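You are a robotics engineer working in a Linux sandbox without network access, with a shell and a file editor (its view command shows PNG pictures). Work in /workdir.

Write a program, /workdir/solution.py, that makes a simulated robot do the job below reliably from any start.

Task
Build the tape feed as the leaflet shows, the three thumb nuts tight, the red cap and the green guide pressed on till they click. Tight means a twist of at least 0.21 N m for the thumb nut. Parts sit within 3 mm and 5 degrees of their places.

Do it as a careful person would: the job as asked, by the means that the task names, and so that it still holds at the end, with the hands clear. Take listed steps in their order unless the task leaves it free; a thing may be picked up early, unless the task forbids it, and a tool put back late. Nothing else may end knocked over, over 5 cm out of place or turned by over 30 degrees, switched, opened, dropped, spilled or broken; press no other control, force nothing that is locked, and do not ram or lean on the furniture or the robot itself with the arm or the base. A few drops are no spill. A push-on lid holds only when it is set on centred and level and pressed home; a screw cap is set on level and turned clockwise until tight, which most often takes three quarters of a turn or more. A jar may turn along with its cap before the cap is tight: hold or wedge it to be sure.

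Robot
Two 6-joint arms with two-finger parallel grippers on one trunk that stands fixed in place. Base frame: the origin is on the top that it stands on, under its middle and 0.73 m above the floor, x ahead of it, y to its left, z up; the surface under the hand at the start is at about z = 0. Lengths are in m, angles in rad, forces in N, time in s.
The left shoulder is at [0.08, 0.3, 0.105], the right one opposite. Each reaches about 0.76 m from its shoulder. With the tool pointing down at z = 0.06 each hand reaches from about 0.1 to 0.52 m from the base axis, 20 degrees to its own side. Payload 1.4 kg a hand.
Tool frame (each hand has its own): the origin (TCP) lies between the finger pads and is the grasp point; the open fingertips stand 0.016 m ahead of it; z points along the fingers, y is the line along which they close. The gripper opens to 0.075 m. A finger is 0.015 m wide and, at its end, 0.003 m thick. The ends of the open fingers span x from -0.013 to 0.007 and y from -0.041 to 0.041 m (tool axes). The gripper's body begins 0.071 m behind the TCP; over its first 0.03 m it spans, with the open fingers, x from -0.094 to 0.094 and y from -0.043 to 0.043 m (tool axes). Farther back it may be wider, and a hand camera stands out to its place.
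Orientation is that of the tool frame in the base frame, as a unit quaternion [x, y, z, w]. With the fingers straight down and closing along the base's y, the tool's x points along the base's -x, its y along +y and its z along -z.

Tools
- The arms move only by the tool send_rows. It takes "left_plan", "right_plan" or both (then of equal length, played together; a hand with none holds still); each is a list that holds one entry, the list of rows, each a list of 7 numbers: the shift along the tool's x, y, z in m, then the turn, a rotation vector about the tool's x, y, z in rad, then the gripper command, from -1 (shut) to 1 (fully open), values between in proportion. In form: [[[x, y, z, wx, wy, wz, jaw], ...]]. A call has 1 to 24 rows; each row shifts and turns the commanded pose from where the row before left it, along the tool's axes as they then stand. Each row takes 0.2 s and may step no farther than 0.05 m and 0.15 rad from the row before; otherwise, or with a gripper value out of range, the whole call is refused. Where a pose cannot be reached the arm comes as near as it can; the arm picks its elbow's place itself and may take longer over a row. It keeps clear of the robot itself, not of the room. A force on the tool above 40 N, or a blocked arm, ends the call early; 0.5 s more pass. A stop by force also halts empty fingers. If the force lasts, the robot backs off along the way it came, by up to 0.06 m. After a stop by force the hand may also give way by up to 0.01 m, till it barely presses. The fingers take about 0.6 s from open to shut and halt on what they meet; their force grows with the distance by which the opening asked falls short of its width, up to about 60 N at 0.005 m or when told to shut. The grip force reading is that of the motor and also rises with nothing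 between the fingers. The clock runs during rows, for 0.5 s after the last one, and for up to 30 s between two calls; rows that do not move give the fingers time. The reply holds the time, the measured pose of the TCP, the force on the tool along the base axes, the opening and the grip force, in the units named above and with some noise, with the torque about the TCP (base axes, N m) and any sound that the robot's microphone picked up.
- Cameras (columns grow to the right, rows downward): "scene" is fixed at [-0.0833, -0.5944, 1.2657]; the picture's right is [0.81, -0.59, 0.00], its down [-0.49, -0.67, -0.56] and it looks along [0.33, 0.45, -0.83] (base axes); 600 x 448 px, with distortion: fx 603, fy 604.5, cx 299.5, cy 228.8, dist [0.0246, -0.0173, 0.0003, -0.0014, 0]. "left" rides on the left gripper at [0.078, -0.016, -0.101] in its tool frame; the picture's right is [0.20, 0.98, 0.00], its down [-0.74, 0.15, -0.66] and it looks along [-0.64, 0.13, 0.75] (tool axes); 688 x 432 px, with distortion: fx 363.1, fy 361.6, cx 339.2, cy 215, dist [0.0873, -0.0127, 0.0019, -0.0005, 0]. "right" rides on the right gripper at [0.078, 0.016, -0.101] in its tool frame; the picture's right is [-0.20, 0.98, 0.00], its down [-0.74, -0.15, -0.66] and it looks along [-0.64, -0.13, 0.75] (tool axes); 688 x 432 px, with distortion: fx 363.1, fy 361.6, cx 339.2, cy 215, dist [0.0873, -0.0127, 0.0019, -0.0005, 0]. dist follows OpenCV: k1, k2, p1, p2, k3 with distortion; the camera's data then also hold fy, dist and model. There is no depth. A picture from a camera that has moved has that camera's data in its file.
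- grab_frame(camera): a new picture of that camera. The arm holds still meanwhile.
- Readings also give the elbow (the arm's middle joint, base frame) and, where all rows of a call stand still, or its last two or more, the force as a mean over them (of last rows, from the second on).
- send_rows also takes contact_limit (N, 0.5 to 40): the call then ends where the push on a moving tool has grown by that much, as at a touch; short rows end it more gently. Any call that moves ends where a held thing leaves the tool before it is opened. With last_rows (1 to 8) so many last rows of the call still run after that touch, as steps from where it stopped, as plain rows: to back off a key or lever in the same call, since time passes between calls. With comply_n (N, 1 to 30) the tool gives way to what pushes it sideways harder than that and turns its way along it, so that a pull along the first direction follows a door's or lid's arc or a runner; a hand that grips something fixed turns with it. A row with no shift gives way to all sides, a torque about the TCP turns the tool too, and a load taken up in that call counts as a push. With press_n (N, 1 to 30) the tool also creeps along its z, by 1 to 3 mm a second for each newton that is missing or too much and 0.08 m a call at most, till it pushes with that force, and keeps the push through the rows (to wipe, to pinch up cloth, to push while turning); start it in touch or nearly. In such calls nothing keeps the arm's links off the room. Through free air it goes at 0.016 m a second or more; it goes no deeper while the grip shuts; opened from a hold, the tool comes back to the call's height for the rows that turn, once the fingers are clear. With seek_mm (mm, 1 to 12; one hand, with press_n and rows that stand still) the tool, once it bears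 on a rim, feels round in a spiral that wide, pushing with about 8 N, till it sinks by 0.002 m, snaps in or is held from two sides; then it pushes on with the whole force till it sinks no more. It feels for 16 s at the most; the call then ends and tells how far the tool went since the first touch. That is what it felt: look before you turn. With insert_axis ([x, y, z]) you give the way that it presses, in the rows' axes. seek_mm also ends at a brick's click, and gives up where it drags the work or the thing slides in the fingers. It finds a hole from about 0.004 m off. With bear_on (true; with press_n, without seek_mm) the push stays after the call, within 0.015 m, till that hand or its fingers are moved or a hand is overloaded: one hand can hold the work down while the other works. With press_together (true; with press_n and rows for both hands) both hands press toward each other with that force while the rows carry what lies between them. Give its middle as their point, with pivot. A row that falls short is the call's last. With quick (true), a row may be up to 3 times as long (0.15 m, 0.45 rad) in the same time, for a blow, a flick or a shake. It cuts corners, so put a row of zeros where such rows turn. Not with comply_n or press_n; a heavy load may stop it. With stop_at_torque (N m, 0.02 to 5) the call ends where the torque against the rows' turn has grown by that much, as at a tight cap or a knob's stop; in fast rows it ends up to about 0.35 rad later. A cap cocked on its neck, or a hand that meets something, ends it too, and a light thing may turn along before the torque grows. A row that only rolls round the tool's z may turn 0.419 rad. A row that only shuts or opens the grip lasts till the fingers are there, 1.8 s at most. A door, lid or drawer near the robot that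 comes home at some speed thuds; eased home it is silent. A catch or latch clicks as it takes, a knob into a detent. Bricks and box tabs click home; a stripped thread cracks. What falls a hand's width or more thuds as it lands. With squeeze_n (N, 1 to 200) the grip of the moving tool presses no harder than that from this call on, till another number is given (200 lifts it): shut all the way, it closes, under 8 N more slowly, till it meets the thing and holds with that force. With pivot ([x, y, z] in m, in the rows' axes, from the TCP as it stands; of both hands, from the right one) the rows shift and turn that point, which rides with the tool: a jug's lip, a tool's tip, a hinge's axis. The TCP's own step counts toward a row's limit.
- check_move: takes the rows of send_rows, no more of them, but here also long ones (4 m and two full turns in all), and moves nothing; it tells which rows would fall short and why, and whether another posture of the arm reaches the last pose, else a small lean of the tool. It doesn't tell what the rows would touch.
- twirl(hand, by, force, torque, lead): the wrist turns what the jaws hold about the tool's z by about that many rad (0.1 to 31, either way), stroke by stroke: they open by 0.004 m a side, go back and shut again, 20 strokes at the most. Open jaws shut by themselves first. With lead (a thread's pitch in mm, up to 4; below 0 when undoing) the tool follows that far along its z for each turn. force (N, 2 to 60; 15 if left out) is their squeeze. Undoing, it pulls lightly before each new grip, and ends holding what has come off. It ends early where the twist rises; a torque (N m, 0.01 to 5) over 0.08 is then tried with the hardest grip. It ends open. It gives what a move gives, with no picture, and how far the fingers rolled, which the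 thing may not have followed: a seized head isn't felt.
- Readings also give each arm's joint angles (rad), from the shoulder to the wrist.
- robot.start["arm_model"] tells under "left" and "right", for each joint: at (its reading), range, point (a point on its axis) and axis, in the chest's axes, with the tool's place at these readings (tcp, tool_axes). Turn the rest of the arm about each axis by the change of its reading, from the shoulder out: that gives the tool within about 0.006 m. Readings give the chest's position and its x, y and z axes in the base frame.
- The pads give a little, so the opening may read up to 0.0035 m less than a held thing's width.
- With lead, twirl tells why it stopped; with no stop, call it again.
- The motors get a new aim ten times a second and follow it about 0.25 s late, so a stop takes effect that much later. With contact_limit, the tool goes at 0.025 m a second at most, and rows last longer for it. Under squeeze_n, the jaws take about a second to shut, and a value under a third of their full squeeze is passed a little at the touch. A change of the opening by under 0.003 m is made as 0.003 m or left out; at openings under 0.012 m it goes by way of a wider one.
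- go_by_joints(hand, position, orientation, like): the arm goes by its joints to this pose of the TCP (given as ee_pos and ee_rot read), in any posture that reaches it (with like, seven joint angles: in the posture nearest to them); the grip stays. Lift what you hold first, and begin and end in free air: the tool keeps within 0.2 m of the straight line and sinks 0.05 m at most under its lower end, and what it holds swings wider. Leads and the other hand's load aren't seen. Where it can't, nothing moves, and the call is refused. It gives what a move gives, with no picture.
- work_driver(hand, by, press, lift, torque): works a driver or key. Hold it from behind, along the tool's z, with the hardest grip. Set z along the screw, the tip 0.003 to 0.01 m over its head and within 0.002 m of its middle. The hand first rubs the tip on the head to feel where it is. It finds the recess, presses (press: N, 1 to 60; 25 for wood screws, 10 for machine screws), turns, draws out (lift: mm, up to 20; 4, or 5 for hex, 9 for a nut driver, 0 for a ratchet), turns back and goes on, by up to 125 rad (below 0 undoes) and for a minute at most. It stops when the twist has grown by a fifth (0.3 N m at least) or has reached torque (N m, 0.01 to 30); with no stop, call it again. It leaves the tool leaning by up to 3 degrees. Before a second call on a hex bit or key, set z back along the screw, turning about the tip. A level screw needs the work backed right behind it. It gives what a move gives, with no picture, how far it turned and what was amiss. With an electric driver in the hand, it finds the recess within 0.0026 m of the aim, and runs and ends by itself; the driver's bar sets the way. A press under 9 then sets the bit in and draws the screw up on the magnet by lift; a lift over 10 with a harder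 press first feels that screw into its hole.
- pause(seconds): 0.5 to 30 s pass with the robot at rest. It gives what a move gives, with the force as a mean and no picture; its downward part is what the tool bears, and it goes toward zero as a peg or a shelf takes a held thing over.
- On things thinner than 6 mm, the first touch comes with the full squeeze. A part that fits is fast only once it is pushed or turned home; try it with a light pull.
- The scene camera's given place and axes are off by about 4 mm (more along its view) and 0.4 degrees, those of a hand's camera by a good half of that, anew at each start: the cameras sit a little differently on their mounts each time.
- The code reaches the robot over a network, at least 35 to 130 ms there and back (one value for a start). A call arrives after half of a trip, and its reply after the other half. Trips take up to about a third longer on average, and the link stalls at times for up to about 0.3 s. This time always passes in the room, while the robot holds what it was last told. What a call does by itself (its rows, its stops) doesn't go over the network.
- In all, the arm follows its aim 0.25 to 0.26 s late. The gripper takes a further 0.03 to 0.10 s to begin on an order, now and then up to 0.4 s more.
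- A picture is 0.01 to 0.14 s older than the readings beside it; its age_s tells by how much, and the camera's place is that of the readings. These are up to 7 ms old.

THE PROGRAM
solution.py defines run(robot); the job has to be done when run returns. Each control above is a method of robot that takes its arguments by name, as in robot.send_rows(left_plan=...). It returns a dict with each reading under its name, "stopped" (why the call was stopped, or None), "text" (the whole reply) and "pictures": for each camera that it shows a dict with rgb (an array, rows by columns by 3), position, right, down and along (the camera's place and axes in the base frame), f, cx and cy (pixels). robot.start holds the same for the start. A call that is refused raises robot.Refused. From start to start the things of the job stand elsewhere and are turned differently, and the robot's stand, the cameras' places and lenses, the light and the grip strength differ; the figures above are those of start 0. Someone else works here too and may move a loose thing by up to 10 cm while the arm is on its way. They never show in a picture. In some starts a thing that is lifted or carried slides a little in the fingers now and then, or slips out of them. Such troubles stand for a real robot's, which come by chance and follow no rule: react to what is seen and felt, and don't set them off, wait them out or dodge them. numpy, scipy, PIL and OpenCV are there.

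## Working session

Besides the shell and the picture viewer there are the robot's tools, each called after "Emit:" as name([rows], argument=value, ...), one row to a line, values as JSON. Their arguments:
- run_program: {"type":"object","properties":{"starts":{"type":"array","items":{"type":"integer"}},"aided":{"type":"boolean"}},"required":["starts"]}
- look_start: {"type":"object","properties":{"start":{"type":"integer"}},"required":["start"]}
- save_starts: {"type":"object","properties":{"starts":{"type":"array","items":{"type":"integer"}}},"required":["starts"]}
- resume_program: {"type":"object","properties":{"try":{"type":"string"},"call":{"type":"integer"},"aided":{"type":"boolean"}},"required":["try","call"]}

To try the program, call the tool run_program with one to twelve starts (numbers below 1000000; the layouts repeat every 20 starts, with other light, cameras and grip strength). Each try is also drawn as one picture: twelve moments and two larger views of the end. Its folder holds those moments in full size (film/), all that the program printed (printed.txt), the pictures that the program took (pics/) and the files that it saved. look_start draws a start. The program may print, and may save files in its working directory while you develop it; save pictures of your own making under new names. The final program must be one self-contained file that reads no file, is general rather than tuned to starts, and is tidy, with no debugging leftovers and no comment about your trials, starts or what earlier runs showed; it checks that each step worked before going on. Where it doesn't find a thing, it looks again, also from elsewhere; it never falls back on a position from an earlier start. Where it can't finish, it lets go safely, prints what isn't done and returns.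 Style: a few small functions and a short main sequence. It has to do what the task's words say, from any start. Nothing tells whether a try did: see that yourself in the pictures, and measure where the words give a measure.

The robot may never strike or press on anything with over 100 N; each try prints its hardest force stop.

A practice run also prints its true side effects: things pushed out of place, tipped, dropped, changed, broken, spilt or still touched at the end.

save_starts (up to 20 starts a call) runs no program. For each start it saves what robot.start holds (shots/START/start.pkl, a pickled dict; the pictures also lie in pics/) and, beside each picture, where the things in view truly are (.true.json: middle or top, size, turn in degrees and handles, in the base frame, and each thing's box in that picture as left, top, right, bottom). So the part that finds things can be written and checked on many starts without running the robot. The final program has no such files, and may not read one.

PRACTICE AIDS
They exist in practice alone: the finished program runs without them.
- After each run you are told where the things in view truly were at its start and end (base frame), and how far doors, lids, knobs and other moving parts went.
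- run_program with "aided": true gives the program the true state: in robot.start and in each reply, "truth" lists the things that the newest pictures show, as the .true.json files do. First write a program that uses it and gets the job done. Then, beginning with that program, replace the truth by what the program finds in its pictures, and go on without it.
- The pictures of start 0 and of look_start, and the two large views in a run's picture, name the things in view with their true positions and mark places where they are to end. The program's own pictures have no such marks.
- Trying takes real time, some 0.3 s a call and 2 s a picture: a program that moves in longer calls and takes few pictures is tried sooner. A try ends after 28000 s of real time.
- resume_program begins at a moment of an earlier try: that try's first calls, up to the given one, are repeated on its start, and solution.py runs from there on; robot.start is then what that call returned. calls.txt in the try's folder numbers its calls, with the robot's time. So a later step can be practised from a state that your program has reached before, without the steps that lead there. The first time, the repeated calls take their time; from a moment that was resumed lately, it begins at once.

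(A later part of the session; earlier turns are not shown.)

```bash
cd /workdir; cat dev/src/00_head.py dev/src/10_geom.py dev/src/20_shapes.py dev/src/30_vision.py
```

```text
"""Builds the tape feed with two arms, guided by the hand cameras."""
import itertools
from contextlib import suppress
from copy import deepcopy
from dataclasses import dataclass, replace

import cv2
import numpy as np
from numpy.linalg import norm
from scipy.optimize import least_squares
from scipy.spatial import ConvexHull
from scipy.spatial.transform import Rotation

# ---------------------------------------------------------------- poses and solids

MM = 0.001
DEG = np.pi / 180
EYE = np.eye(4)


def pose(place=(0, 0, 0), turn=(0, 0, 0)):
    """4 x 4 pose from a place and a rotation vector or matrix."""
    out = np.eye(4)
    turn = np.asarray(turn, float)
    out[:3, :3] = turn if turn.ndim == 2 else cv2.Rodrigues(turn)[0]
    out[:3, 3] = place
    return out


def inv(a):
    return pose(-a[:3, 3] @ a[:3, :3], a[:3, :3].T)


def step(twist):
    return pose(twist[:3], twist[3:])


def twist(a, b):
    """Shift and turn, in the axes of a, that lead from a to b."""
    d = inv(a) @ b
    return np.r_[d[:3, 3], Rotation.from_matrix(d[:3, :3]).as_rotvec()]


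def unit(vectors):
    return vectors / (norm(vectors, axis=-1, keepdims=True) + 1e-12)


def carry(a, points):
    return points @ a[:3, :3].T + a[:3, 3]


def raised(a, height):
    return pose((0, 0, height)) @ a


def pointing(place, yaw, tilt):
    """Tool pose with the fingers down, swung by tilt towards the heading yaw."""
    return pose(place, (0, 0, yaw)) @ pose(turn=(0, np.pi - tilt, 0))


def lean(a):
    """Angle between the z axis of a pose and the vertical."""
    return np.arccos(np.clip(a[2, 2], -1, 1))


class Solid:
    """Convex body given by its corners in mm, with sample points along its edges."""

    def __init__(self, corners, holes=(), rounded=False, bore=0):
        self.corners, self.bore, self.hue = np.array(corners, float) * MM, bore * MM, (np.nan, np.nan)
        hull = ConvexHull(self.corners)
        self.planes = np.unique(hull.equations.round(7), axis=0)
        self.middle = (self.corners.min(0) + self.corners.max(0)) / 2
        self.radius = norm(self.corners - self.middle, axis=1).max()
        rows = []
        for i, others in enumerate(hull.neighbors):
            for k, j in enumerate(others):
                one, two = hull.equations[[i, j], :3]
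                if i < j and one @ two < 0.9999:
                    a, b = self.corners[np.delete(hull.simplices[i], k)]
                    n = int(np.ceil(norm(b - a) / max(2 * MM, self.radius / 50)))
                    crease = one @ two < 0.5 and not rounded
                    rows += [np.r_[a + (b - a) * (m + 0.5) / n, (b - a) / n, one, two, crease] for m in range(n)]
        for x, y, z, radius, side in holes:
            rim = np.array(circle(radius, z, (x, y))) * MM
            rows += [np.r_[(a + b) / 2, b - a, 0, 0, side, 0, 0, side, 1]
                     for a, b in zip(rim, np.roll(rim, 1, 0))]
        self.edges = np.array(rows)

    def outline(self, eye):
        """Rows (point, piece of edge) of the contours and creases that face the eye."""
        ray = eye - self.edges[:, :3]
        one = (ray * self.edges[:, 6:9]).sum(1) > 0
        two = (ray * self.edges[:, 9:12]).sum(1) > 0
        return self.edges[(one != two) | (one & (self.edges[:, 12] > 0)), :6]

    def distance(self, points):
        return (points @ self.planes[:, :3].T + self.planes[:, 3]).max(1)

    def skin(self, spacing):
        """Points all over the surface."""
        low, high = self.corners.min(0), self.corners.max(0)
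        grid = np.array(list(itertools.product(*(np.arange(a, b + spacing, spacing) for a, b in zip(low, high)))))
        sides = grid @ self.planes[:, :3].T + self.planes[:, 3]
        grid = (grid - sides.max(1)[:, None] * self.planes[sides.argmax(1), :3])[np.abs(sides.max(1)) < spacing / 2]
        points = np.vstack([self.corners, self.edges[:, :3], grid[self.distance(grid) < 1e-6]])
        return points[np.unique(np.rint(points / spacing * 1.5), axis=0, return_index=True)[1]]

    def hides(self, points, eye, margin):
        """Which points lie behind the solid, grown by margin, as seen from the eye."""
        a = points @ self.planes[:, :3].T + self.planes[:, 3] - margin
        b = self.planes[:, :3] @ eye + self.planes[:, 3] - margin
        cut = a / np.where(a == b, 1e-12, a - b)
        enters = np.where(a > 0, np.where(b > 0, np.inf, cut), 0).max(1)
        return enters < np.where((a <= 0) & (b > 0), cut, 1).min(1)


def circle(radius, z, at=(0, 0), sides=40):
    angles = np.arange(sides) * 2 * np.pi / sides
    radius /= np.cos(np.pi / sides)
    return [(at[0] + radius * np.cos(a), at[1] + radius * np.sin(a), z) for a in angles]


def disc(radius, foot, top, bore=0, chamfer=0, at=(0, 0), faces=(1, -1)):
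    rims = circle(radius, foot, at) + circle(radius - chamfer, top, at)
    if chamfer:
        rims += circle(radius, top - chamfer, at)
    return Solid(rims, [(*at, top if s > 0 else foot, bore, s) for s in faces if bore], bore=bore)


def box(xs, ys, zs, holes=()):
    return Solid(list(itertools.product(xs, ys, zs)), holes)


def joined(*solids):
    """Solids of one colour, without the edges along which they meet."""
    for solid, other in itertools.permutations(solids, 2):
        solid.edges = solid.edges[other.distance(solid.edges[:, :3]) > 0.1 * MM]
    return list(solids)


def placed(solids, where=EYE):
    return [(solid, where) for solid in solids]


class Terrain:
    """Height map, in cells of 1 mm, of some bodies and of another terrain under them."""
    HALF = np.array([500, 750])

    def __init__(self, bodies, under=None):
        self.maps = {0: under.maps[0].copy() if under else np.zeros(2 * self.HALF, np.float32)}
        for solid, where in bodies:
            corners = self.cells(carry(where, solid.corners))
            window = tuple(slice(a, b + 1) for a, b in zip(corners.min(0), corners.max(0)))
            points = (np.moveaxis(np.mgrid[window], 0, -1) - self.HALF) * MM
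            planes = solid.planes @ inv(where)
            up = planes[:, 2] > -1e-6
            levels = -(points @ planes[:, :2].T + planes[:, 3]) / np.where(up, np.maximum(planes[:, 2], 1e-6), planes[:, 2])
            top, foot = levels[..., up].min(2), levels[..., ~up].max(2)
            solid_there = (top > foot) & (norm(carry(inv(where), np.dstack([points, top]))[..., :2], axis=2) >= solid.bore)
            self.maps[0][window] = np.maximum(self.maps[0][window], top * solid_there)

    def cells(self, points):
        return np.clip(np.rint(points[..., :2] / MM).astype(int) + self.HALF, 0, 2 * self.HALF - 1)

    def height(self, points, margin=0):
        """The greatest height within margin mm of each point."""
        if margin not in self.maps:
            self.maps[margin] = cv2.dilate(self.maps[0], cv2.getStructuringElement(cv2.MORPH_ELLIPSE, (2 * margin + 1,) * 2))
        cells = self.cells(points)
        return self.maps[margin][cells[..., 0], cells[..., 1]]

    def headroom(self, points, margin=0):
        """How far the points may sink before they touch."""
        return (points[:, 2] - self.height(points, margin)).min()



# ---------------------------------------------------------------- the work and the hand, in mm

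# Colours as log(red / green), log(blue / green) and log brightness against the wood.
PAINTS = {"wood": (0.13, -0.25, 0), "table": (-0.23, -0.15, -0.42), "plate": (-0.07, 0.07, -0.47),
          "light": (0, 0, 0.3), "black": (0, 0.03, -1.0), "blue": (-0.45, 0.47, -0.5), "brass": (0.23, -0.95, -0.4),
          "brown": (0.47, -0.35, -0.75), "rust": (0.8, -0.36, -0.8), "red": (0.98, -0.02, -0.5), "green": (-0.46, -0.34, -0.4)}
SHADED = {"wood": (0.19, -0.33, -0.7), "table": (-0.26, -0.18, -0.9), "light": (0, -0.06, -0.2)}

# All poses are given in the frame of the base plate, which lies on the table under the plate's middle.
DECK = 21
BOARD = box((-84.5, 190), (-470, 470), (0, 9.2))
PLATE = box((-64.8, 64.8), (-171.5, 171.5), (9.2, DECK))
BOARD.hue, PLATE.hue = PAINTS["wood"][:2], PAINTS["plate"][:2]
SOCKET = box((-10.3, 10.3), (-162.3, -141.7), (DECK, 32.6))
PINS = {"spindle": (0, 108, 80.3), "far pillar": (0, 22, 77), "near pillar": (0, -118, 77),
        "far pin": (11, -13, 69.9), "middle pin": (-11, -48, 75.8), "near pin": (11, -83, 69.9)}
FIXTURE = [BOARD, PLATE, SOCKET, *(disc(3.97, DECK, z, chamfer=1.3, at=(x, y)) for x, y, z in PINS.values())]
STAND = [box((50, 186), (-410, -220), (9.2, 15)), *(box((52, 118), (y - 4, y + 4), (15, 25)) for y in (-260, -370)),
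         *(disc(3.5, 15, 33, at=(160, y)) for y in (-255, -315))]
LEAFLET = Solid([(x, y, z) for x, z in ((199, 0), (348, 272), (400, 0)) for y in (-211, 211)])
# In the robot's own frame: the camera's pole and the feet of the arms.
FEET = [disc(55, 0, 500), *(solid for y in (-300, 300) for solid in
                            (box((10, 110), (y - 115, y + 115), (0, 10)), disc(40, 0, 350, at=(60, y))))]

# Cross sections of a finger in the tool's frame: z, back and front x, inner and outer y.
SECTIONS = [(16, -1.9, 6.1, 0, 2.5), (14, -7.1, 6.1, 0, 3.2), (-11.3, -29.4, 6.1, 0.8, 7.6),
            (-53.2, -67.7, 6.1, 3.9, 25.1), (-58, -100, 8, 3, 29), (-75, -100, 8, 3, 29)]
FINGERS = {side: joined(*(Solid([(x, side * y, z) for z, *rest in pair for x in rest[:2] for y in rest[2:]], rounded=True)
                          for pair in zip(SECTIONS, SECTIONS[1:]))) for side in (1, -1)}
PALM = [box((-94, 10), (-50, 50), (-101, -71)), disc(34, -210, -101, at=(-44, 0)),
        Solid([(x, y, z) for x, z in ((-10, -101), (-10, -150), (87, -92), (101, -108), (75, -140)) for y in (-35, 35)])]
WRIST = box((-140, -44), (-32, 32), (-200, -132))       # the motor there does not roll with the hand
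PAD = pose((0, 0, 0.01))


def fingers(width, tool=EYE, sections=5):
    return [(solid, tool @ pose((0, side * width / 2, 0))) for side in (1, -1) for solid in FINGERS[side][:sections]]


def spins(count, tilt=0.0, span=2 * np.pi):
    return [pose(turn=(0, 0, yaw)) @ pose(turn=(tilt, 0, 0)) for yaw in np.arange(count) * span / count]


@dataclass(eq=False)
class Kind:
    """A sort of part. Its solids stand on z = 0; a part's pose is that of its middle."""
    name: str
    solids: list
    paints: tuple       # its colours, the main one first
    rests: list         # the attitudes in which it can lie on level ground
    alike: list         # turns that leave it the same
    width: float        # between the fingers, in mm
    pinch: tuple        # x and z of the point between the pads, which close along x, in mm
    count: int = 1
    squeeze: float = 55     # N

    def __post_init__(self):
        self.height = max(solid.corners[:, 2].max() for solid in self.solids)
        self.foot = pose((0, 0, -self.height / 2))
        for solid in self.solids[:2] if len(self.paints) > 1 else self.solids:
            solid.hue = PAINTS[self.paints[0]][:2]
        self.skin = carry(self.foot, np.vstack([solid.skin(max(3 * MM, solid.radius / 12)) for solid in self.solids]))
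        self.radius = norm(self.skin, axis=1).max()
        self.alike = np.array(self.alike)
        pinch = np.array([self.pinch[0], 0, self.pinch[1]]) * MM
        self.grasps = {(side, n): self.foot @ pointing(pinch, side * np.pi / 2, n * 7.5 * DEG) @ inv(PAD)
                       for side in ((1, -1) if pinch[0] or len(self.alike) == 1 else (1,)) for n in range(-20, 21)}


UPRIGHT, UPENDED, LYING = [EYE], spins(1, np.pi), spins(12, np.pi / 2)
ROUND = spins(24)
ROD = dict(rests=UPRIGHT + LYING[:6], alike=ROUND + spins(24, np.pi))
ROLLER_SOLIDS = [disc(14.95, 24, 26, 4.45, faces=[1]), disc(14.95, 0, 2, 4.45, faces=[-1]), disc(12.45, 2, 24)]
ROLLER_SOLIDS[2].edges = joined(*map(deepcopy, ROLLER_SOLIDS))[2].edges

SPACER = Kind("spacer", [disc(8.88, 0, 10, 4.45)], ("brass",), **ROD, width=18, pinch=(0, 8), count=3)
RING = Kind("brake ring", [disc(19, 0, 10, 4.45)], ("brown",), **ROD, width=38, pinch=(0, 8), squeeze=30)
PLATTER = Kind("platter", joined(disc(7.8, 3, 19, 4.45, faces=[1]), disc(58, 0, 3)), ("light",), UPRIGHT, ROUND, 16, (0, 12))
REEL = Kind("reel", [disc(50, 0, 19, 28)], ("light",), UPRIGHT, ROD["alike"], 24, (38, 13), squeeze=30)
COVER = Kind("cover", joined(disc(12.9, 15, 29, 4.2, faces=[1]), disc(52, 12.5, 15), disc(24, 0, 12.5)), ("blue",),
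             UPRIGHT, ROUND, 26, (0, 23.5))
ROLLER = Kind("guide roller", ROLLER_SOLIDS, ("light", "rust"), **ROD, width=30, pinch=(0, 23), count=2)
RUBBER = replace(ROLLER, name="rubber roller", count=1)
SLEEVE = Kind("sleeve", [disc(7.9, 0, 38, 4.45)], ("black",), **ROD, width=16, pinch=(0, 30), count=2)
BRIDGE = Kind("bridge", [box((-22, 22), (-84, 84), (0, 8), [(x, y + 48, 8, 4.5, 1) for x, y, _ in list(PINS.values())[1:]])],
              ("light",), spins(24), UPRIGHT, 44, (0, 7.5))
NUT = Kind("thumb nut", joined(disc(14.45, 5, 14, 4.2, faces=[1]), disc(9, 0, 5, 4.2, faces=[-1])), ("brass",),
           UPRIGHT + UPENDED, ROUND, 29, (0, 11), count=3)
CAP = Kind("red cap", [disc(7.8, 0, 16, 4, chamfer=3, faces=[-1])], ("red", "rust"),
           UPRIGHT + UPENDED + LYING + spins(12, 0.75 * np.pi), ROUND, 16, (0, 9))
GUIDE = Kind("green guide", joined(box((-13, 13), (-9, 9), (10, 20)), box((-5, 5), (-5, 5), (0, 10)),
                                   *(box(xs, (-8.5, 8.5), (20, 36)) for xs in ((2.2, 7.8), (-7.8, -2.2)))), ("green",),
             spins(18, np.pi / 2), spins(2), 26, (0, 17))
KINDS = [PLATTER, BRIDGE, REEL, ROLLER, COVER, RING, NUT, SPACER, CAP, GUIDE, SLEEVE]
FAST = (NUT, CAP, GUIDE)        # these are screwed or pressed on


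@dataclass(eq=False)
class Part:
    kind: Kind
    pose: np.ndarray
    score: float = 0
    mounted: bool = False       # on its pin or in its socket, but not yet home

    @property
    def bodies(self):
        return placed(self.kind.solids, self.pose @ self.kind.foot)

    @property
    def place(self):
        return self.pose[:3, 3]


# ---------------------------------------------------------------- pictures


class View:
    """A picture, the pose of its camera, and the solids of the hand that took it."""

    def __init__(self, picture, gain=1):
        axes = np.array([picture[k] for k in ("right", "down", "along")]).T
        self.camera = pose(picture["position"], Rotation.from_matrix(axes).as_matrix())
        self.focal = np.array([picture["f"], picture.get("fy", picture["f"])])
        self.centre = np.array([picture["cx"], picture["cy"]])
        self.dist = np.array(picture.get("dist", np.zeros(5)), float)
        self.rgb = cv2.GaussianBlur(np.float32(picture["rgb"] * gain), (0, 0), 0.6)
        self.size = np.array(self.rgb.shape[1::-1]) * (1, 0.8)       # below that the palm hides all
        self.hand = []

    def project(self, points):
        x, y, z = np.moveaxis(carry(inv(self.camera), points), -1, 0)
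        x, y = x / np.maximum(z, 1e-3), y / np.maximum(z, 1e-3)
        k1, k2, p1, p2, k3 = self.dist
        r = np.minimum(x * x + y * y, 3)
        bulge = 1 + r * (k1 + r * (k2 + r * k3))
        bent = [x * bulge + 2 * p1 * x * y + p2 * (r + 2 * x * x),
                y * bulge + 2 * p2 * x * y + p1 * (r + 2 * y * y)]
        return np.stack(bent, -1) * self.focal + self.centre

    def cast(self, pixels, height):
        """The points at that height which the pixels show."""
        flat = (np.reshape(pixels, (-1, 1, 2)) - self.centre) / self.focal
        flat = cv2.undistortPoints(flat, np.eye(3), self.dist)[:, 0]
        rays = np.c_[flat, np.ones(len(flat))] @ self.camera[:3, :3].T
        return self.camera[:3, 3] + rays * (height - self.camera[2, 3]) / np.minimum(rays[:, 2:], -1e-3)

    def sample(self, pixels):
        return cv2.remap(self.rgb, np.float32(pixels), None, cv2.INTER_LINEAR, borderMode=cv2.BORDER_REPLICATE)

    def grid(self, stride):
        """Evenly spread pixels that the hand does not cover."""
        pixels = np.mgrid[4:self.size[0]:stride, 4:self.size[1]:stride].reshape(2, -1).T
        return pixels[self.sees(self.cast(pixels, 0))]

    def sees(self, points, bodies=()):
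        """Which points are in the picture and hidden neither by the hand nor by the bodies."""
        eye = self.camera[:3, 3]
        pixels = self.project(points)
        seen = ((pixels > 3) & (pixels < self.size - 4)).all(1) & ((points - eye) @ self.camera[:3, 2] > 0.02)
        rays = (points - eye) / norm(points - eye, axis=1)[:, None]
        for margin, group in ((0.7 * MM, self.hand), (-0.2 * MM, bodies)):
            for solid, where in group:
                near = seen & (norm(np.cross(carry(where, solid.middle) - eye, rays), axis=1) < solid.radius + MM)
                if near.any():
                    back = inv(where)
                    seen[near] = ~solid.hides(carry(back, points[near]), carry(back, eye), margin)
        return seen

    def outline(self, bodies, blockers=()):
        """Points on the visible edges of the bodies, the piece of edge that each stands for, and its hue."""
        rows = []
        for solid, where in bodies:
            edges = solid.outline(carry(inv(where), self.camera[:3, 3]))
            rows.append(np.c_[carry(where, edges[:, :3]), edges[:, 3:] @ where[:3, :3].T,
                              np.tile(solid.hue, (len(edges), 1))])
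        rows = np.vstack(rows)
        rows = rows[self.sees(rows[:, :3], [*bodies, *blockers])]
        return rows[:, :3], rows[:, 3:6], rows[:, 6:]

    def edges(self, points, pieces, hues, reach):
        """For each point: the edge's normal, its length, and the offset and contrast of the picture's edge."""
        pixels = self.project(points)
        along = self.project(points + pieces / 2) - self.project(points - pieces / 2)
        length = norm(along, axis=1) + 1e-9
        along /= length[:, None]
        normal = along[:, ::-1] * (1, -1)
        offsets = np.arange(-reach - 1.5, reach + 1.6, 0.5)
        line = pixels[:, None] + offsets[:, None] * normal[:, None]
        colour = sum(self.sample(line + s * along[:, None]) for s in (-1, 0, 1)) / 765
        logs = np.log(colour + 0.012)
        leeway = np.maximum(0.2, 0.06 + 0.5 * norm(hues, axis=1))[:, None]
        strange = norm(logs[..., ::2] - logs[..., 1:2] - hues[:, None], axis=2) / leeway
        belongs = np.nan_to_num(np.exp(-np.minimum(strange[:, 6:], strange[:, :-6]) ** 4), nan=1)
        colour = 2 * colour - colour.mean(2, keepdims=True)
        slope = norm(colour[:, 4:] - colour[:, :-4], axis=2)
        before, at, after, offsets = slope[:, :-2], slope[:, 1:-1], slope[:, 2:], offsets[3:-3]
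        peaks = belongs * at * (at > before) * (at >= after) * np.exp(-0.5 * (offsets / reach) ** 2)
        best = np.arange(len(points)), peaks.argmax(1)
        shift = (before - after)[best] / np.minimum((before + after - 2 * at)[best], -1e-9) / 4
        contrast = peaks[best] / (colour.mean((1, 2)) + 0.1)
        bleed = 0.35 * np.tanh((logs[:, 6:] - logs[:, :-6]).mean(2)[best] / 2)       # light spills into the dark side
        return normal, np.minimum(length, 4), offsets[best[1]] + np.clip(shift, -0.3, 0.3) + bleed, contrast


@dataclass
class Match:
    shift: np.ndarray       # twist in the frame of the fit
    spread: np.ndarray      # its covariance
    support: float          # share of the visible outline that lies on an edge
    length: float           # length of the visible outline in pixels


def fit(bodies, frame, spread, view, blockers=(), reach=6, shift=np.zeros(6)):
    """Shifts the bodies, by a twist in frame with that prior covariance, onto the edges in the view."""
    prior = np.linalg.inv(spread)
    for reach in (*np.geomspace(reach, 2, 3 + (reach > 10)).round(), 2):
        moved = frame @ step(shift)
        points, pieces, hues = view.outline([(solid, moved @ inv(frame) @ where) for solid, where in bodies], blockers)
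        if not len(points):
            return Match(np.zeros(6), spread, 0, 0)
        normal, length, offset, contrast = view.edges(points, pieces, hues, reach)
        local, pixels = carry(inv(moved), points), view.project(points)
        slopes = np.array([((view.project(carry(moved @ step(d), local)) - pixels) * normal).sum(1) / 1e-5
                           for d in np.eye(6) * 1e-5]).T
        trust = length * np.clip(contrast / 0.3 - 0.15, 0, 1) / 6
        trust *= min(1, 60 / (trust.sum() + 1e-9))
        change = np.zeros(6)
        for scale in np.geomspace(reach, 0.3 * reach, 5):
            weight = trust / (1 + ((offset - slopes @ change) / scale) ** 2) ** 2
            normal = slopes.T @ (slopes * weight[:, None]) + prior
            change = np.linalg.solve(normal, slopes.T @ (weight * offset) - prior @ shift)
        shift = twist(frame, moved @ step(change))
    hits = (np.abs(offset - slopes @ change) < 1) * np.clip(contrast / 0.12 - 0.4, 0, 1)
    return Match(shift, np.linalg.inv(normal), hits @ length / length.sum(), length.sum())


def spread_of(mm, degrees):
    return np.diag(np.r_[np.broadcast_to(mm, 3) * MM, np.broadcast_to(degrees, 3) * DEG] ** 2)
```

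```bash
cd /workdir; cat dev/src/40_arm.py dev/src/50_find.py dev/src/55_parts.py
```

```text
# ---------------------------------------------------------------- the arms

OPEN = 0.075
LAG = np.array([3.5, 8, 7, 4.5, 4.5, 4]) * 1e-3     # by which friction keeps a moving joint behind its aim
SHAKE = LAG * (2, -2, 2, -2, 2, 2)                  # stirs every joint, but the tool only a little
# What the readings miss (joint zeros, sag, play, the stand, the tool, and a local rest): means and standard deviations.
EXPECTED = np.r_[[0] * 6, 0, -7, -6, -21, -33, 0, [0] * 10, -13, [0] * 13] * 1e-3
UNKNOWN = np.r_[25, 15, 15, 50, 30, 45, [7] * 6, [1.5] * 6, 10, 10, 4, 8, 8, 20,
                [0.7] * 3, [3] * 3, [0.5] * 3, [2] * 3] * 1e-3
FLIP = np.diag([-1.0, 1, -1])


class Setback(Exception):
    """A step did not work; it is planned anew from what is seen."""


class Chain:
    """Kinematics of an arm: a swing, three joints in one plane, the wrist's yaw and its roll."""

    def __init__(self, model, chest):
        at, self.limits, points, axes = (np.delete(model[k], 2, 0) for k in ("at", "range", "point", "axis"))
        wrist = points[5] + axes[5] * ((points[4] - points[5]) @ axes[5])
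        flat = [complex(p[2], norm((p - points[0])[:2])) for p in (*points[1:4], wrist)]
        self.foot = points[0] * (1, 1, 0) + chest
        self.shoulder = flat[0]
        self.links = np.diff(flat) * np.exp(-1j * np.cumsum(at[1:4]))
        self.limits += (0.025, -0.025)
        self.limits[2, 0] = 0.3 - np.angle(self.links[1] / self.links[0])
        self.wrist = np.array(model["tool_axes"]) @ (wrist - model["tcp"])

    def forward(self, q):
        flat = self.shoulder + self.links @ np.exp(1j * np.cumsum(q[1:4]))
        swing = pose(self.foot, (0, 0, -q[0])) @ pose((flat.imag, 0, flat.real), (0, q[1:4].sum() - np.pi, 0))
        hand = pose(turn=(q[4] - np.pi / 2, 0, 0)) @ pose(turn=(0, 0, q[5])) @ pose(-FLIP @ self.wrist, FLIP)
        return swing @ hand

    def joints(self, tool):
        """Joint angles for one pose or many; out of reach, those of the stretched arm."""
        x, y, z = (tool[..., :3, :3] @ self.wrist + tool[..., :3, 3] - self.foot).T
        swing = -np.arctan2(y, x)
        rows = (tool[..., :3, :3] @ FLIP).T
        level = (rows[:, 0] + 1j * rows[:, 1]) * np.exp(1j * swing)
        pitch = np.arctan2(level[2].real, rows[2, 2]) + np.pi
        upper, fore, last = self.links
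        span = z + 1j * np.hypot(x, y) - self.shoulder - last * np.exp(1j * pitch)
        bend = (abs(span) ** 2 - abs(upper) ** 2 - abs(fore) ** 2) / (2 * abs(upper * fore))
        elbow = np.arccos(np.clip(bend, -1, 1)) - np.angle(fore / upper)
        lift = np.angle(span / (upper + fore * np.exp(1j * elbow)))
        return np.array([swing, lift, elbow, pitch - lift - elbow, np.arccos(np.clip(level[2].imag, -1, 1)),
                         np.arctan2(level[0].imag, level[1].imag)]).T

    def levers(self, q):
        """The torque of the hand's weight about each joint, as a share of the largest."""
        heights = [carry(self.forward(q + d), np.array([-0.02, 0, -0.13]))[2] for d in np.eye(7, 6) * 1e-4]
        return (heights[:6] - heights[6]) / 1e-4 / 0.3


def find_mount(view, told, width):
    """The camera's pose on the hand, from where its view shows the fingers."""
    def fitted(shift):
        view.camera = told @ pose(np.array(shift) * MM)
        match = fit(fingers(width, sections=3), view.camera, spread_of(5, 0.3), view, reach=12)
        return match.support, view.camera @ inv(step(match.shift))

    return max(map(fitted, itertools.product((-4, 0, 4), (-4, 0, 4), (-6, 0, 6))), key=lambda pair: pair[0])[1]


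class Arm:
    """An arm with its camera. A Kalman filter learns from every picture where the tool truly is."""

    def __init__(self, robot, side):
        self.robot, self.side = robot, side
        self.chain = Chain(robot.start["arm_model"][side], robot.start["chest position"])
        self.error, self.doubt = EXPECTED, np.diag(UNKNOWN ** 2)
        self.base, self.jaw, self.bias, self.rows, self.heard = EYE, OPEN, np.zeros(6), [], ""
        self.kind = self.hold = None        # of the held part, and its pose in the tool's frame
        self.mishaps = []                   # postures in which a step went wrong
        self.note(robot.start)
        self.command = self.seen_at = self.q
        view = View(robot.start["pictures"][side])
        self.mount = view.camera = find_mount(view, inv(self.chain.forward(self.q)) @ view.camera, self.width)
        grey = np.array([carry(where, solid.middle) for solid, where in fingers(self.width, sections=3)[2::3]])
        grey = view.project(grey)[:, None] + np.mgrid[-15:16:3, -15:16:3].reshape(2, -1).T
        self.gain = 45 / np.median(view.sample(grey), axis=(0, 1))

    def note(self, reply):
        turn = Rotation.from_quat(reply[f"{self.side}_ee_rot"]).as_matrix()
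        self.q = self.chain.joints(pose(reply[f"{self.side}_ee_pos"], turn))
        self.width, self.twist = reply[f"{self.side}_width"], reply[f"{self.side}_torque"][2]
        self.reply, self.heard = reply, reply.get("heard") or self.heard
        return reply

    @property
    def clicked(self):
        return "snap" in self.heard or "click" in self.heard

    def posture(self):
        """The joint readings, and to which side the motors take up their play."""
        return self.q, np.clip((self.command - self.q) / 0.005, -1, 1)

    def actual(self, q, play, error):
        q = q + error[:6] + error[6:12] * self.chain.levers(q) + error[12:18] * play
        return self.base @ step(error[18:24]) @ self.chain.forward(q) @ step(error[24:30] + error[30:])

    @property
    def tool(self):
        return self.actual(*self.posture(), self.error)

    def held(self, tool):
        return [Part(self.kind, tool @ self.hold)] if self.kind else []

    @property
    def limits(self):
        """The lowest and the highest joint readings; the stops lie at true angles."""
        low, high = self.chain.limits.T
        return np.maximum(low, low - self.error[:6]), np.minimum(high, high - self.error[:6])

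    def slack(self, q):
        low, high = self.limits
        return np.minimum(q - low, high - q).min(-1)

    def rough_joints(self, tools):
        error = self.error
        tools = inv(self.base @ step(error[18:24])) @ tools @ inv(step(error[24:30] + error[30:]))
        return self.chain.joints(tools) - error[:6]

    def joints(self, tool):
        """The joint readings at which the tool truly has that pose, or comes near it."""
        q, (low, high) = self.rough_joints(tool), self.limits
        q -= self.error[6:12] * self.chain.levers(q)
        q[1:4] += max(low[2] - q[2], 0) * np.array([-0.5, 1, -0.5])     # out of reach, the hand draws in but stays as high
        return np.clip(q, low, high)

    def snap(self):
        view = View(self.robot.grab_frame(camera=self.side)["pictures"][self.side], self.gain)
        view.arm, view.posture, view.width = self, self.posture(), self.width
        return self.aim(view)

    def aim(self, view):
        view.tool = self.actual(*view.posture, self.error)
        view.camera, view.hand = view.tool @ self.mount, fingers(view.width, view.tool)
        return view

    def learn(self, view, measure):
        """Corrects the tool's pose in the view; measure turns its covariance into a Match of the world."""
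        fade = np.ones(len(UNKNOWN))
        fade[30:] = np.exp(-norm(view.posture[0] - self.seen_at) / 0.4)
        self.error, self.seen_at = self.error * fade, view.posture[0]
        self.doubt = self.doubt * np.outer(fade, fade) + np.diag((1 - fade ** 2) * UNKNOWN ** 2)
        tool = self.aim(view).tool
        slopes = np.array([twist(tool, self.actual(*view.posture, self.error + d))
                           for d in np.eye(len(UNKNOWN)) * 1e-5]).T / 1e-5
        spread = slopes @ self.doubt @ slopes.T
        match = measure(spread)
        gain = self.doubt @ slopes.T @ np.linalg.inv(spread)
        self.error = self.error + gain @ twist(step(match.shift), EYE)
        self.doubt = self.doubt - gain @ (spread - match.spread) @ gain.T
        self.aim(view)
        return match

    def align(self, view, landmarks, blockers=()):
        """Learns from the landmarks in a view. If they fit badly, it doubts what it knew and searches more widely."""
        def measure(spread, starts=np.zeros((1, 6))):
            reach = np.clip(1000 * np.sqrt(spread.diagonal() @ (16, 16, 16, 0.3, 0.3, 0.3)), 5, 20)
            return max((fit(landmarks, view.tool, spread, view, blockers, reach, np.linalg.cholesky(spread) @ start)
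                        for start in starts), key=lambda match: match.support)

        known = self.error, self.doubt
        match = self.learn(view, measure)
        if match.support < 0.5 and match.length > 300:
            learnt = (self.error, self.doubt) if match.support > 0.4 else known
            self.error, self.doubt = known[0], known[1] + np.diag((0.3 * UNKNOWN) ** 2)
            wider = self.learn(view, lambda spread: measure(spread, np.r_[np.eye(7, 6), -np.eye(6)]))
            if wider.support > max(match.support + 0.1, 0.5):
                return wider
            self.error, self.doubt = learnt
            self.aim(view)
        return match

    def lead(self, aims, pace=1.0):
        """Lines up the rows that take the command through the joint aims."""
        for aim in aims:
            for n in itertools.count(1):
                way = [self.chain.forward(q) for q in np.linspace(self.command, aim, n + 1)]
                steps = np.array([twist(a, b) for a, b in zip(way, way[1:])])
                if (norm(steps.reshape(-1, 2, 3), axis=2) < np.array([0.04, 0.14]) * pace).all():
                    break
            self.rows += [[*row, 2 * self.jaw / OPEN - 1] for row in steps.round(9).tolist()]
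            self.command = aim

    def send(self, **options):
        rows, self.rows = self.rows, []
        for i in range(0, len(rows), 24):
            reply = self.note(self.robot.send_rows(**{f"{self.side}_plan": [rows[i:i + 24]]}, **options))
            if reply["stopped"] or any("out of reach" in key for key in reply):
                self.reset()
                if reply["stopped"]:
                    raise Setback(reply["stopped"])
                break
        return reply

    def play(self, aims, pace=1.0, **options):
        self.lead([*aims, aims[-1], aims[-1]], pace)
        return self.send(**options)

    def reset(self):
        """Makes the command known again: it drifts while the arm waits, and some calls move it."""
        tool = self.chain.forward(self.q)
        with suppress(self.robot.Refused):
            self.note(self.robot.go_by_joints(hand=self.side, position=tool[:3, 3].tolist(),
                                              orientation=Rotation.from_matrix(tool[:3, :3]).as_quat().tolist(),
                                              like=self.reply[f"{self.side}_joint angles"]))
            self.command, self.bias = self.chain.joints(tool), np.zeros(6)

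    def follow(self, tools, pace=1.0, **options):
        """Moves the tool through poses that lie close together, leading each joint by its lag."""
        aims = np.array([self.joints(tool) for tool in tools]) + self.bias
        moves = np.diff(aims, axis=0)
        ahead = np.clip(5 * moves / (np.abs(moves).max(1, keepdims=True) + 1e-9), -1, 1)
        led = aims[1:] + ahead * (LAG - self.error[12:18])
        self.lead([*led, led[-1], led[-1], aims[-1]], pace)
        return self.send(**options)

    def slide(self, start, goal, pace=0.5):
        way = twist(start, goal)
        n = int(max(norm(way[:3]) / 0.012, norm(way[3:]) / 0.1)) + 1
        self.follow([start @ step(way * i / n) for i in range(n + 1)], pace)

    def reach(self, start, goal):
        """Slides to a pose in two legs; the short second one makes up for what the first one missed."""
        near = start @ step(0.75 * twist(start, goal))
        self.slide(start, near, 0.4)
        miss = pose((near - self.tool)[:3, 3].clip(-5 * MM, 5 * MM))
        self.slide(miss @ near, miss @ goal, 0.4)

    def rise(self, height):
        self.slide(self.tool, raised(self.tool, height))

    def settle(self, goal, within, tries):
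        """Shakes the joints free of their friction until the tool rests at the goal."""
        aim = self.joints(goal)
        for _ in range(tries):
            if norm((goal - self.tool)[:3, 3] * (1, 1, 0.35)) < within:
                break
            self.play([aim + self.bias + SHAKE * s for s in (1, -0.85, 0.7, -0.55, 0.4, -0.2, 0)])
            self.bias = self.bias + 0.5 * np.clip(aim - self.q, -1.5 * LAG, 1.5 * LAG)

    def set_jaw(self, width):
        """Lines up the rows in which the fingers open or shut."""
        self.jaw = min(width, OPEN)
        self.lead([self.command] * 2)

    def release(self, width):
        """Lines up the rows in which the hand stops pushing and then opens."""
        self.kind = None
        self.lead([self.q] * 2)
        self.set_jaw(width)

    def press(self, force, rows):
        self.lead([self.command] * rows)
        self.send(press_n=force, insert_axis=(-self.tool[2, :3]).tolist())
        self.reset()

    def overview(self, swing):
        """Joint angles at which the camera looks down from high up, the arm swung outward by some degrees."""
        s = 1 if self.side == "left" else -1
        return np.array([-s * swing * DEG, 0.12, 1.62, 1.3, np.pi / 2 - 0.5 * s, 1.42 * s])

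    def sweep(self):
        """Stops at postures from which the camera sees this arm's half of the table, then parks."""
        for swing in np.arange(92 if self.side == "left" else 50, -35, -21):
            self.play([self.overview(swing)])
            yield
        self.play([self.overview(70)])

# ---------------------------------------------------------------- finding the things


def find_fixture(views):
    """The fixture's pose and a rough correction of each arm's tool, from where the views show wood."""
    arms = list(dict.fromkeys(view.arm for view in views))
    pixels = [view.grid(14) for view in views]
    colours = [view.sample(grid[None])[0] + 1 for view, grid in zip(views, pixels)]
    wood = np.clip(np.log(np.vstack(colours)) @ (4, 0, -4) - 0.4, 0, 1)
    scale = np.r_[0.1, 0.2, 0.2, [0.015] * 3, [0.06] * 3, [0.015] * 3, [0.06] * 3]

    def misfit(x, blur):
        shifts = dict(zip(arms, x[3:].reshape(2, 6)))
        for view in views:
            view.camera = inv(pose((*x[:2], 0), (0, 0, x[2]))) @ view.tool @ step(shifts[view.arm]) @ view.arm.mount
        points = np.vstack([view.cast(grid, 0.013) for view, grid in zip(views, pixels)])
        board, plate = (np.tanh(np.maximum(s.corners.min(0) - points, points - s.corners.max(0))[:, :2].max(1) / blur)
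                        for s in (BOARD, PLATE))
        return np.r_[(plate - board) / 2 - wood, x[2:] / scale[2:]]

    starts = [np.r_[x, y, yaw, np.zeros(12)] for x in (0.25, 0.31, 0.37) for y in np.arange(-0.25, 0.3, 0.05)
              for yaw in (-0.2, 0, 0.2)]
    x = min(starts, key=lambda x: norm(misfit(x, 0.03)))
    for blur in (0.025, 0.01, 0.004):
        x = least_squares(misfit, x, x_scale=scale, args=[blur], ftol=1e-3).x
    return pose((*x[:2], 0), (0, 0, x[2])), dict(zip(arms, x[3:].reshape(2, 6)))


def calibrate(views):
    """Finds the fixture and lets each arm learn its errors from the views."""
    fixture, guesses = find_fixture(views)
    for view in views:
        view.arm.base = inv(fixture)
        view.arm.aim(view)
    views = sorted(views, key=lambda view: -len(view.outline(placed([PLATE]))[0]))
    for arm, guess in guesses.items():
        own = [view for view in views if view.arm is arm]
        arm.learn(own[0], lambda spread: Match(twist(step(guess), EYE), spread_of(5, 1), 1, 0))
        for doubt in (arm.doubt, arm.doubt):
            arm.doubt = doubt
            for view in own:
                arm.align(view, placed(FIXTURE), placed([LEAFLET]))
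    return fixture


GROUND = Terrain(placed([BOARD, PLATE, *STAND[:3]]))


class Sight:
    """The paint at every few pixels of a view, where neither the hand nor the given bodies are in the way."""

    def __init__(self, view, bodies, stride=3):
        self.view, self.stride = view, stride
        self.pixels = np.mgrid[4:view.size[1] - 4:stride, 4:view.size[0] - 4:stride][::-1].transpose(1, 2, 0)
        self.points = view.cast(self.pixels, -5 * MM).reshape(*self.pixels.shape[:2], 3)
        self.open = (np.abs(view.cast(self.pixels, 0.035)[:, :2] - (0.05, 0)) < (0.28, 0.6)).all(1).reshape(self.pixels.shape[:2])
        self.open[self.open] = view.sees(self.points[self.open], bodies)
        logs = np.log(view.sample(self.pixels) + 3)
        table = np.array([*PAINTS.values(), *SHADED.values()])
        width = 0.07 + 0.12 * norm(table[:, :2], axis=1)
        misfit = (norm(logs[..., None, ::2] - logs[..., None, 1:2] - table[:, :2], axis=3) / width) ** 2
        hue = misfit[..., :len(PAINTS)].argmin(2)
        level = logs.mean(2) - np.median(np.r_[(logs.mean(2) - table[hue, 2])[self.open & (hue < 2)], 5.14])
        misfit += ((np.clip(level, -1.1, 0.3)[..., None] - table[:, 2]) / 0.25) ** 2 + 4 * np.log(width)
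        on_plate = (np.abs(view.cast(self.pixels, 0.016)[:, :2]) < PLATE.corners.max(0)[:2] + 4 * MM).all(1).reshape(hue.shape)
        misfit[~on_plate, 2] += 9
        misfit[on_plate, -1] += 2
        self.paint = np.array([*PAINTS, *SHADED])[misfit.argmin(2)]

    def covered(self, part, points, margin=0):
        eye = self.view.camera[:3, 3]
        back = inv(part.bodies[0][1])
        points, eye = carry(back, points), carry(back, eye)
        return np.any([solid.hides(points, eye, margin) for solid in part.kind.solids], axis=0)

    def around(self, part, scale=1.3):
        """Index of some hundred samples round the part."""
        size = scale * part.kind.radius * self.view.focal[0] / max(norm(part.place - self.view.camera[:3, 3]), 0.05)
        middle, size = (self.view.project(part.place)[::-1] - 4) / self.stride, 1.25 * size / self.stride
        return tuple(slice(max(int(m - size), 0), max(int(m + size) + 2, 0), int(size / 14) + 1) for m in middle)

    def compare(self, part):
        """How well the part's silhouette and paint agree, and the shift from one to the other."""
        window = self.around(part)
        free = self.open[window]
        patches = cv2.connectedComponents(np.uint8(np.pad(np.isin(self.paint[window], part.kind.paints) & free, 1)))[1]
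        points, patches = self.points[window][free], patches[1:-1, 1:-1][free]
        shape = self.covered(part, points) if len(points) else free[free]
        near = norm(np.cross(part.place - self.view.camera[:3, 3], unit(points - self.view.camera[:3, 3])), axis=1)
        eye, ends = (carry(inv(part.pose), p) for p in (self.view.camera[:3, 3], points))
        face = eye + (ends - eye) * ((np.sign(eye[2]) * part.kind.height / 2 - eye[2]) / (ends - eye)[:, 2:])
        solid = norm(face[:, :2], axis=1) >= part.kind.solids[0].bore
        shape &= solid
        blob = np.isin(patches, patches[shape & (patches > 0)]) & (near < 1.25 * part.kind.radius) & solid
        if not shape.any() or not blob.any():
            return 0, np.zeros(3)
        pixels = self.pixels[window][free]
        seen, expected = self.view.cast([pixels[blob].mean(0), pixels[shape].mean(0)], part.place[2])
        return (shape & blob).sum() / (shape | blob).sum(), seen - expected

    def strike(self, part):
        """Leaves the part's silhouette out from now on."""
        window = tuple(slice(s.start, s.stop) for s in self.around(part))
        free = self.open[window]
        if free.any():
            free[free.copy()] = ~self.covered(part, self.points[window][free], 1.2 * MM)


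def rest(part):
    """Lowers or lifts the part onto the ground."""
    skin = part.kind.skin @ part.pose[:3, :3].T
    part.pose = raised(part.pose, (GROUND.height(part.place + 0.8 * skin) - part.place[2] - skin[:, 2]).max())
    return part


def downhill(place, radius):
    """Direction of the step in the ground near a place, or None."""
    offsets = np.array(circle(radius, 0))
    heights = GROUND.height(place + offsets)
    return unit((heights.mean() - heights) @ offsets) if np.ptp(heights) > MM else None


def roller_kind(view, part, blockers):
    """Tells the rubber roller from the others by the colour of its waist, where that shows."""
    waist = carry(part.pose, np.vstack([circle(12.5, z) for z in (-6, 0, 6)]) * MM)
    waist = waist[view.sees(waist, part.bodies + blockers)]
    if len(waist) < 22:
        return part.kind
    red, green, _ = np.median(view.sample(view.project(waist)[None])[0], axis=0)
    return RUBBER if red > 1.28 * green else ROLLER


def refine(sight, part, blockers):
    """The part fitted to the edges in the sight, how well its paint agrees, and how well its edges."""
    level = min(norm(part.pose[2, :3] - turn[2, :3]) for turn in part.kind.rests) < 0.03
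    spread = spread_of((3, 3, 0.7), (0.5, 0.5, 10)) if level else spread_of((3, 3, 2), 8)
    frame = pose(part.place)
    match = fit(part.bodies, frame, spread, sight.view, blockers, 5)
    part = Part(part.kind, frame @ step(match.shift) @ inv(frame) @ part.pose)
    shown = sight.view.sees(carry(part.pose, part.kind.skin[::5]), blockers).mean()
    overlap = sight.compare(part)[0]
    part.score = overlap * (0.3 + 0.7 * match.support) * (0.35 + 0.65 * shown) + 0.04 * level
    if part.kind in (ROLLER, RUBBER) and part.score > 0.5:
        part.kind = roller_kind(sight.view, part, blockers)
    return part, overlap, match.support


def guesses(sight, kind, pixel):
    """Poses of a kind near a pixel, rated by their silhouettes."""
    def slid(part, steps):
        for _ in range(steps):
            part.score, shift = sight.compare(rest(part))
            part.pose = pose(shift) @ part.pose
        return part

    place = sight.view.cast(pixel, 0.01 + kind.height / 2)[0]
    first = slid(Part(kind, pose(place) @ kind.rests[0]), 4)
    if first.score < (0.12 if len(kind.rests) > 7 else 0.3):
        return []
    down = downhill(first.place, kind.radius)
    tips = [EYE] if down is None else [pose(turn=np.cross((0, 0, 1), down) * angle)
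                                      for angle in np.arange(0, 1, 0.25) * min(1, 0.02 / kind.radius) ** 1.2]
    turns = [tip @ turn for tip in tips for turn in (kind.rests if tip is tips[0] or kind is GUIDE else kind.rests[:1])]
    return [slid(Part(kind, pose(first.place) @ turn), 3) for turn in turns]


def detect(sight, kinds, blockers):
    """The parts of these kinds that the sight shows."""
    found = []
    for paint in dict.fromkeys(kind.paints[0] for kind in kinds):
        tried = np.zeros(sight.open.shape, np.uint8)
        for _ in range(12):
            mask = cv2.morphologyEx(np.uint8(sight.paint == paint), cv2.MORPH_CLOSE, np.ones((3, 3))) * sight.open
            depth = cv2.distanceTransform(mask, cv2.DIST_L2, 3) * (tried == 0)
            seed = np.unravel_index(depth.argmax(), depth.shape)
            if depth[seed] < 1.9:
                break
            cv2.circle(tried, tuple(map(int, seed[::-1])), int(2 * depth[seed] + 2), 1, -1)
            rated = [part for kind in kinds if kind.paints[0] == paint for part in guesses(sight, kind, sight.pixels[seed])]
            rated = sorted((part for part in rated if part.score > 0.4), key=lambda part: -part.score)[:6]
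            best = max((refine(sight, part, blockers)[0] for part in rated), key=lambda part: part.score, default=None)
            if best and best.score > 0.5:
                found.append(best)
                sight.strike(best)
    return found
```

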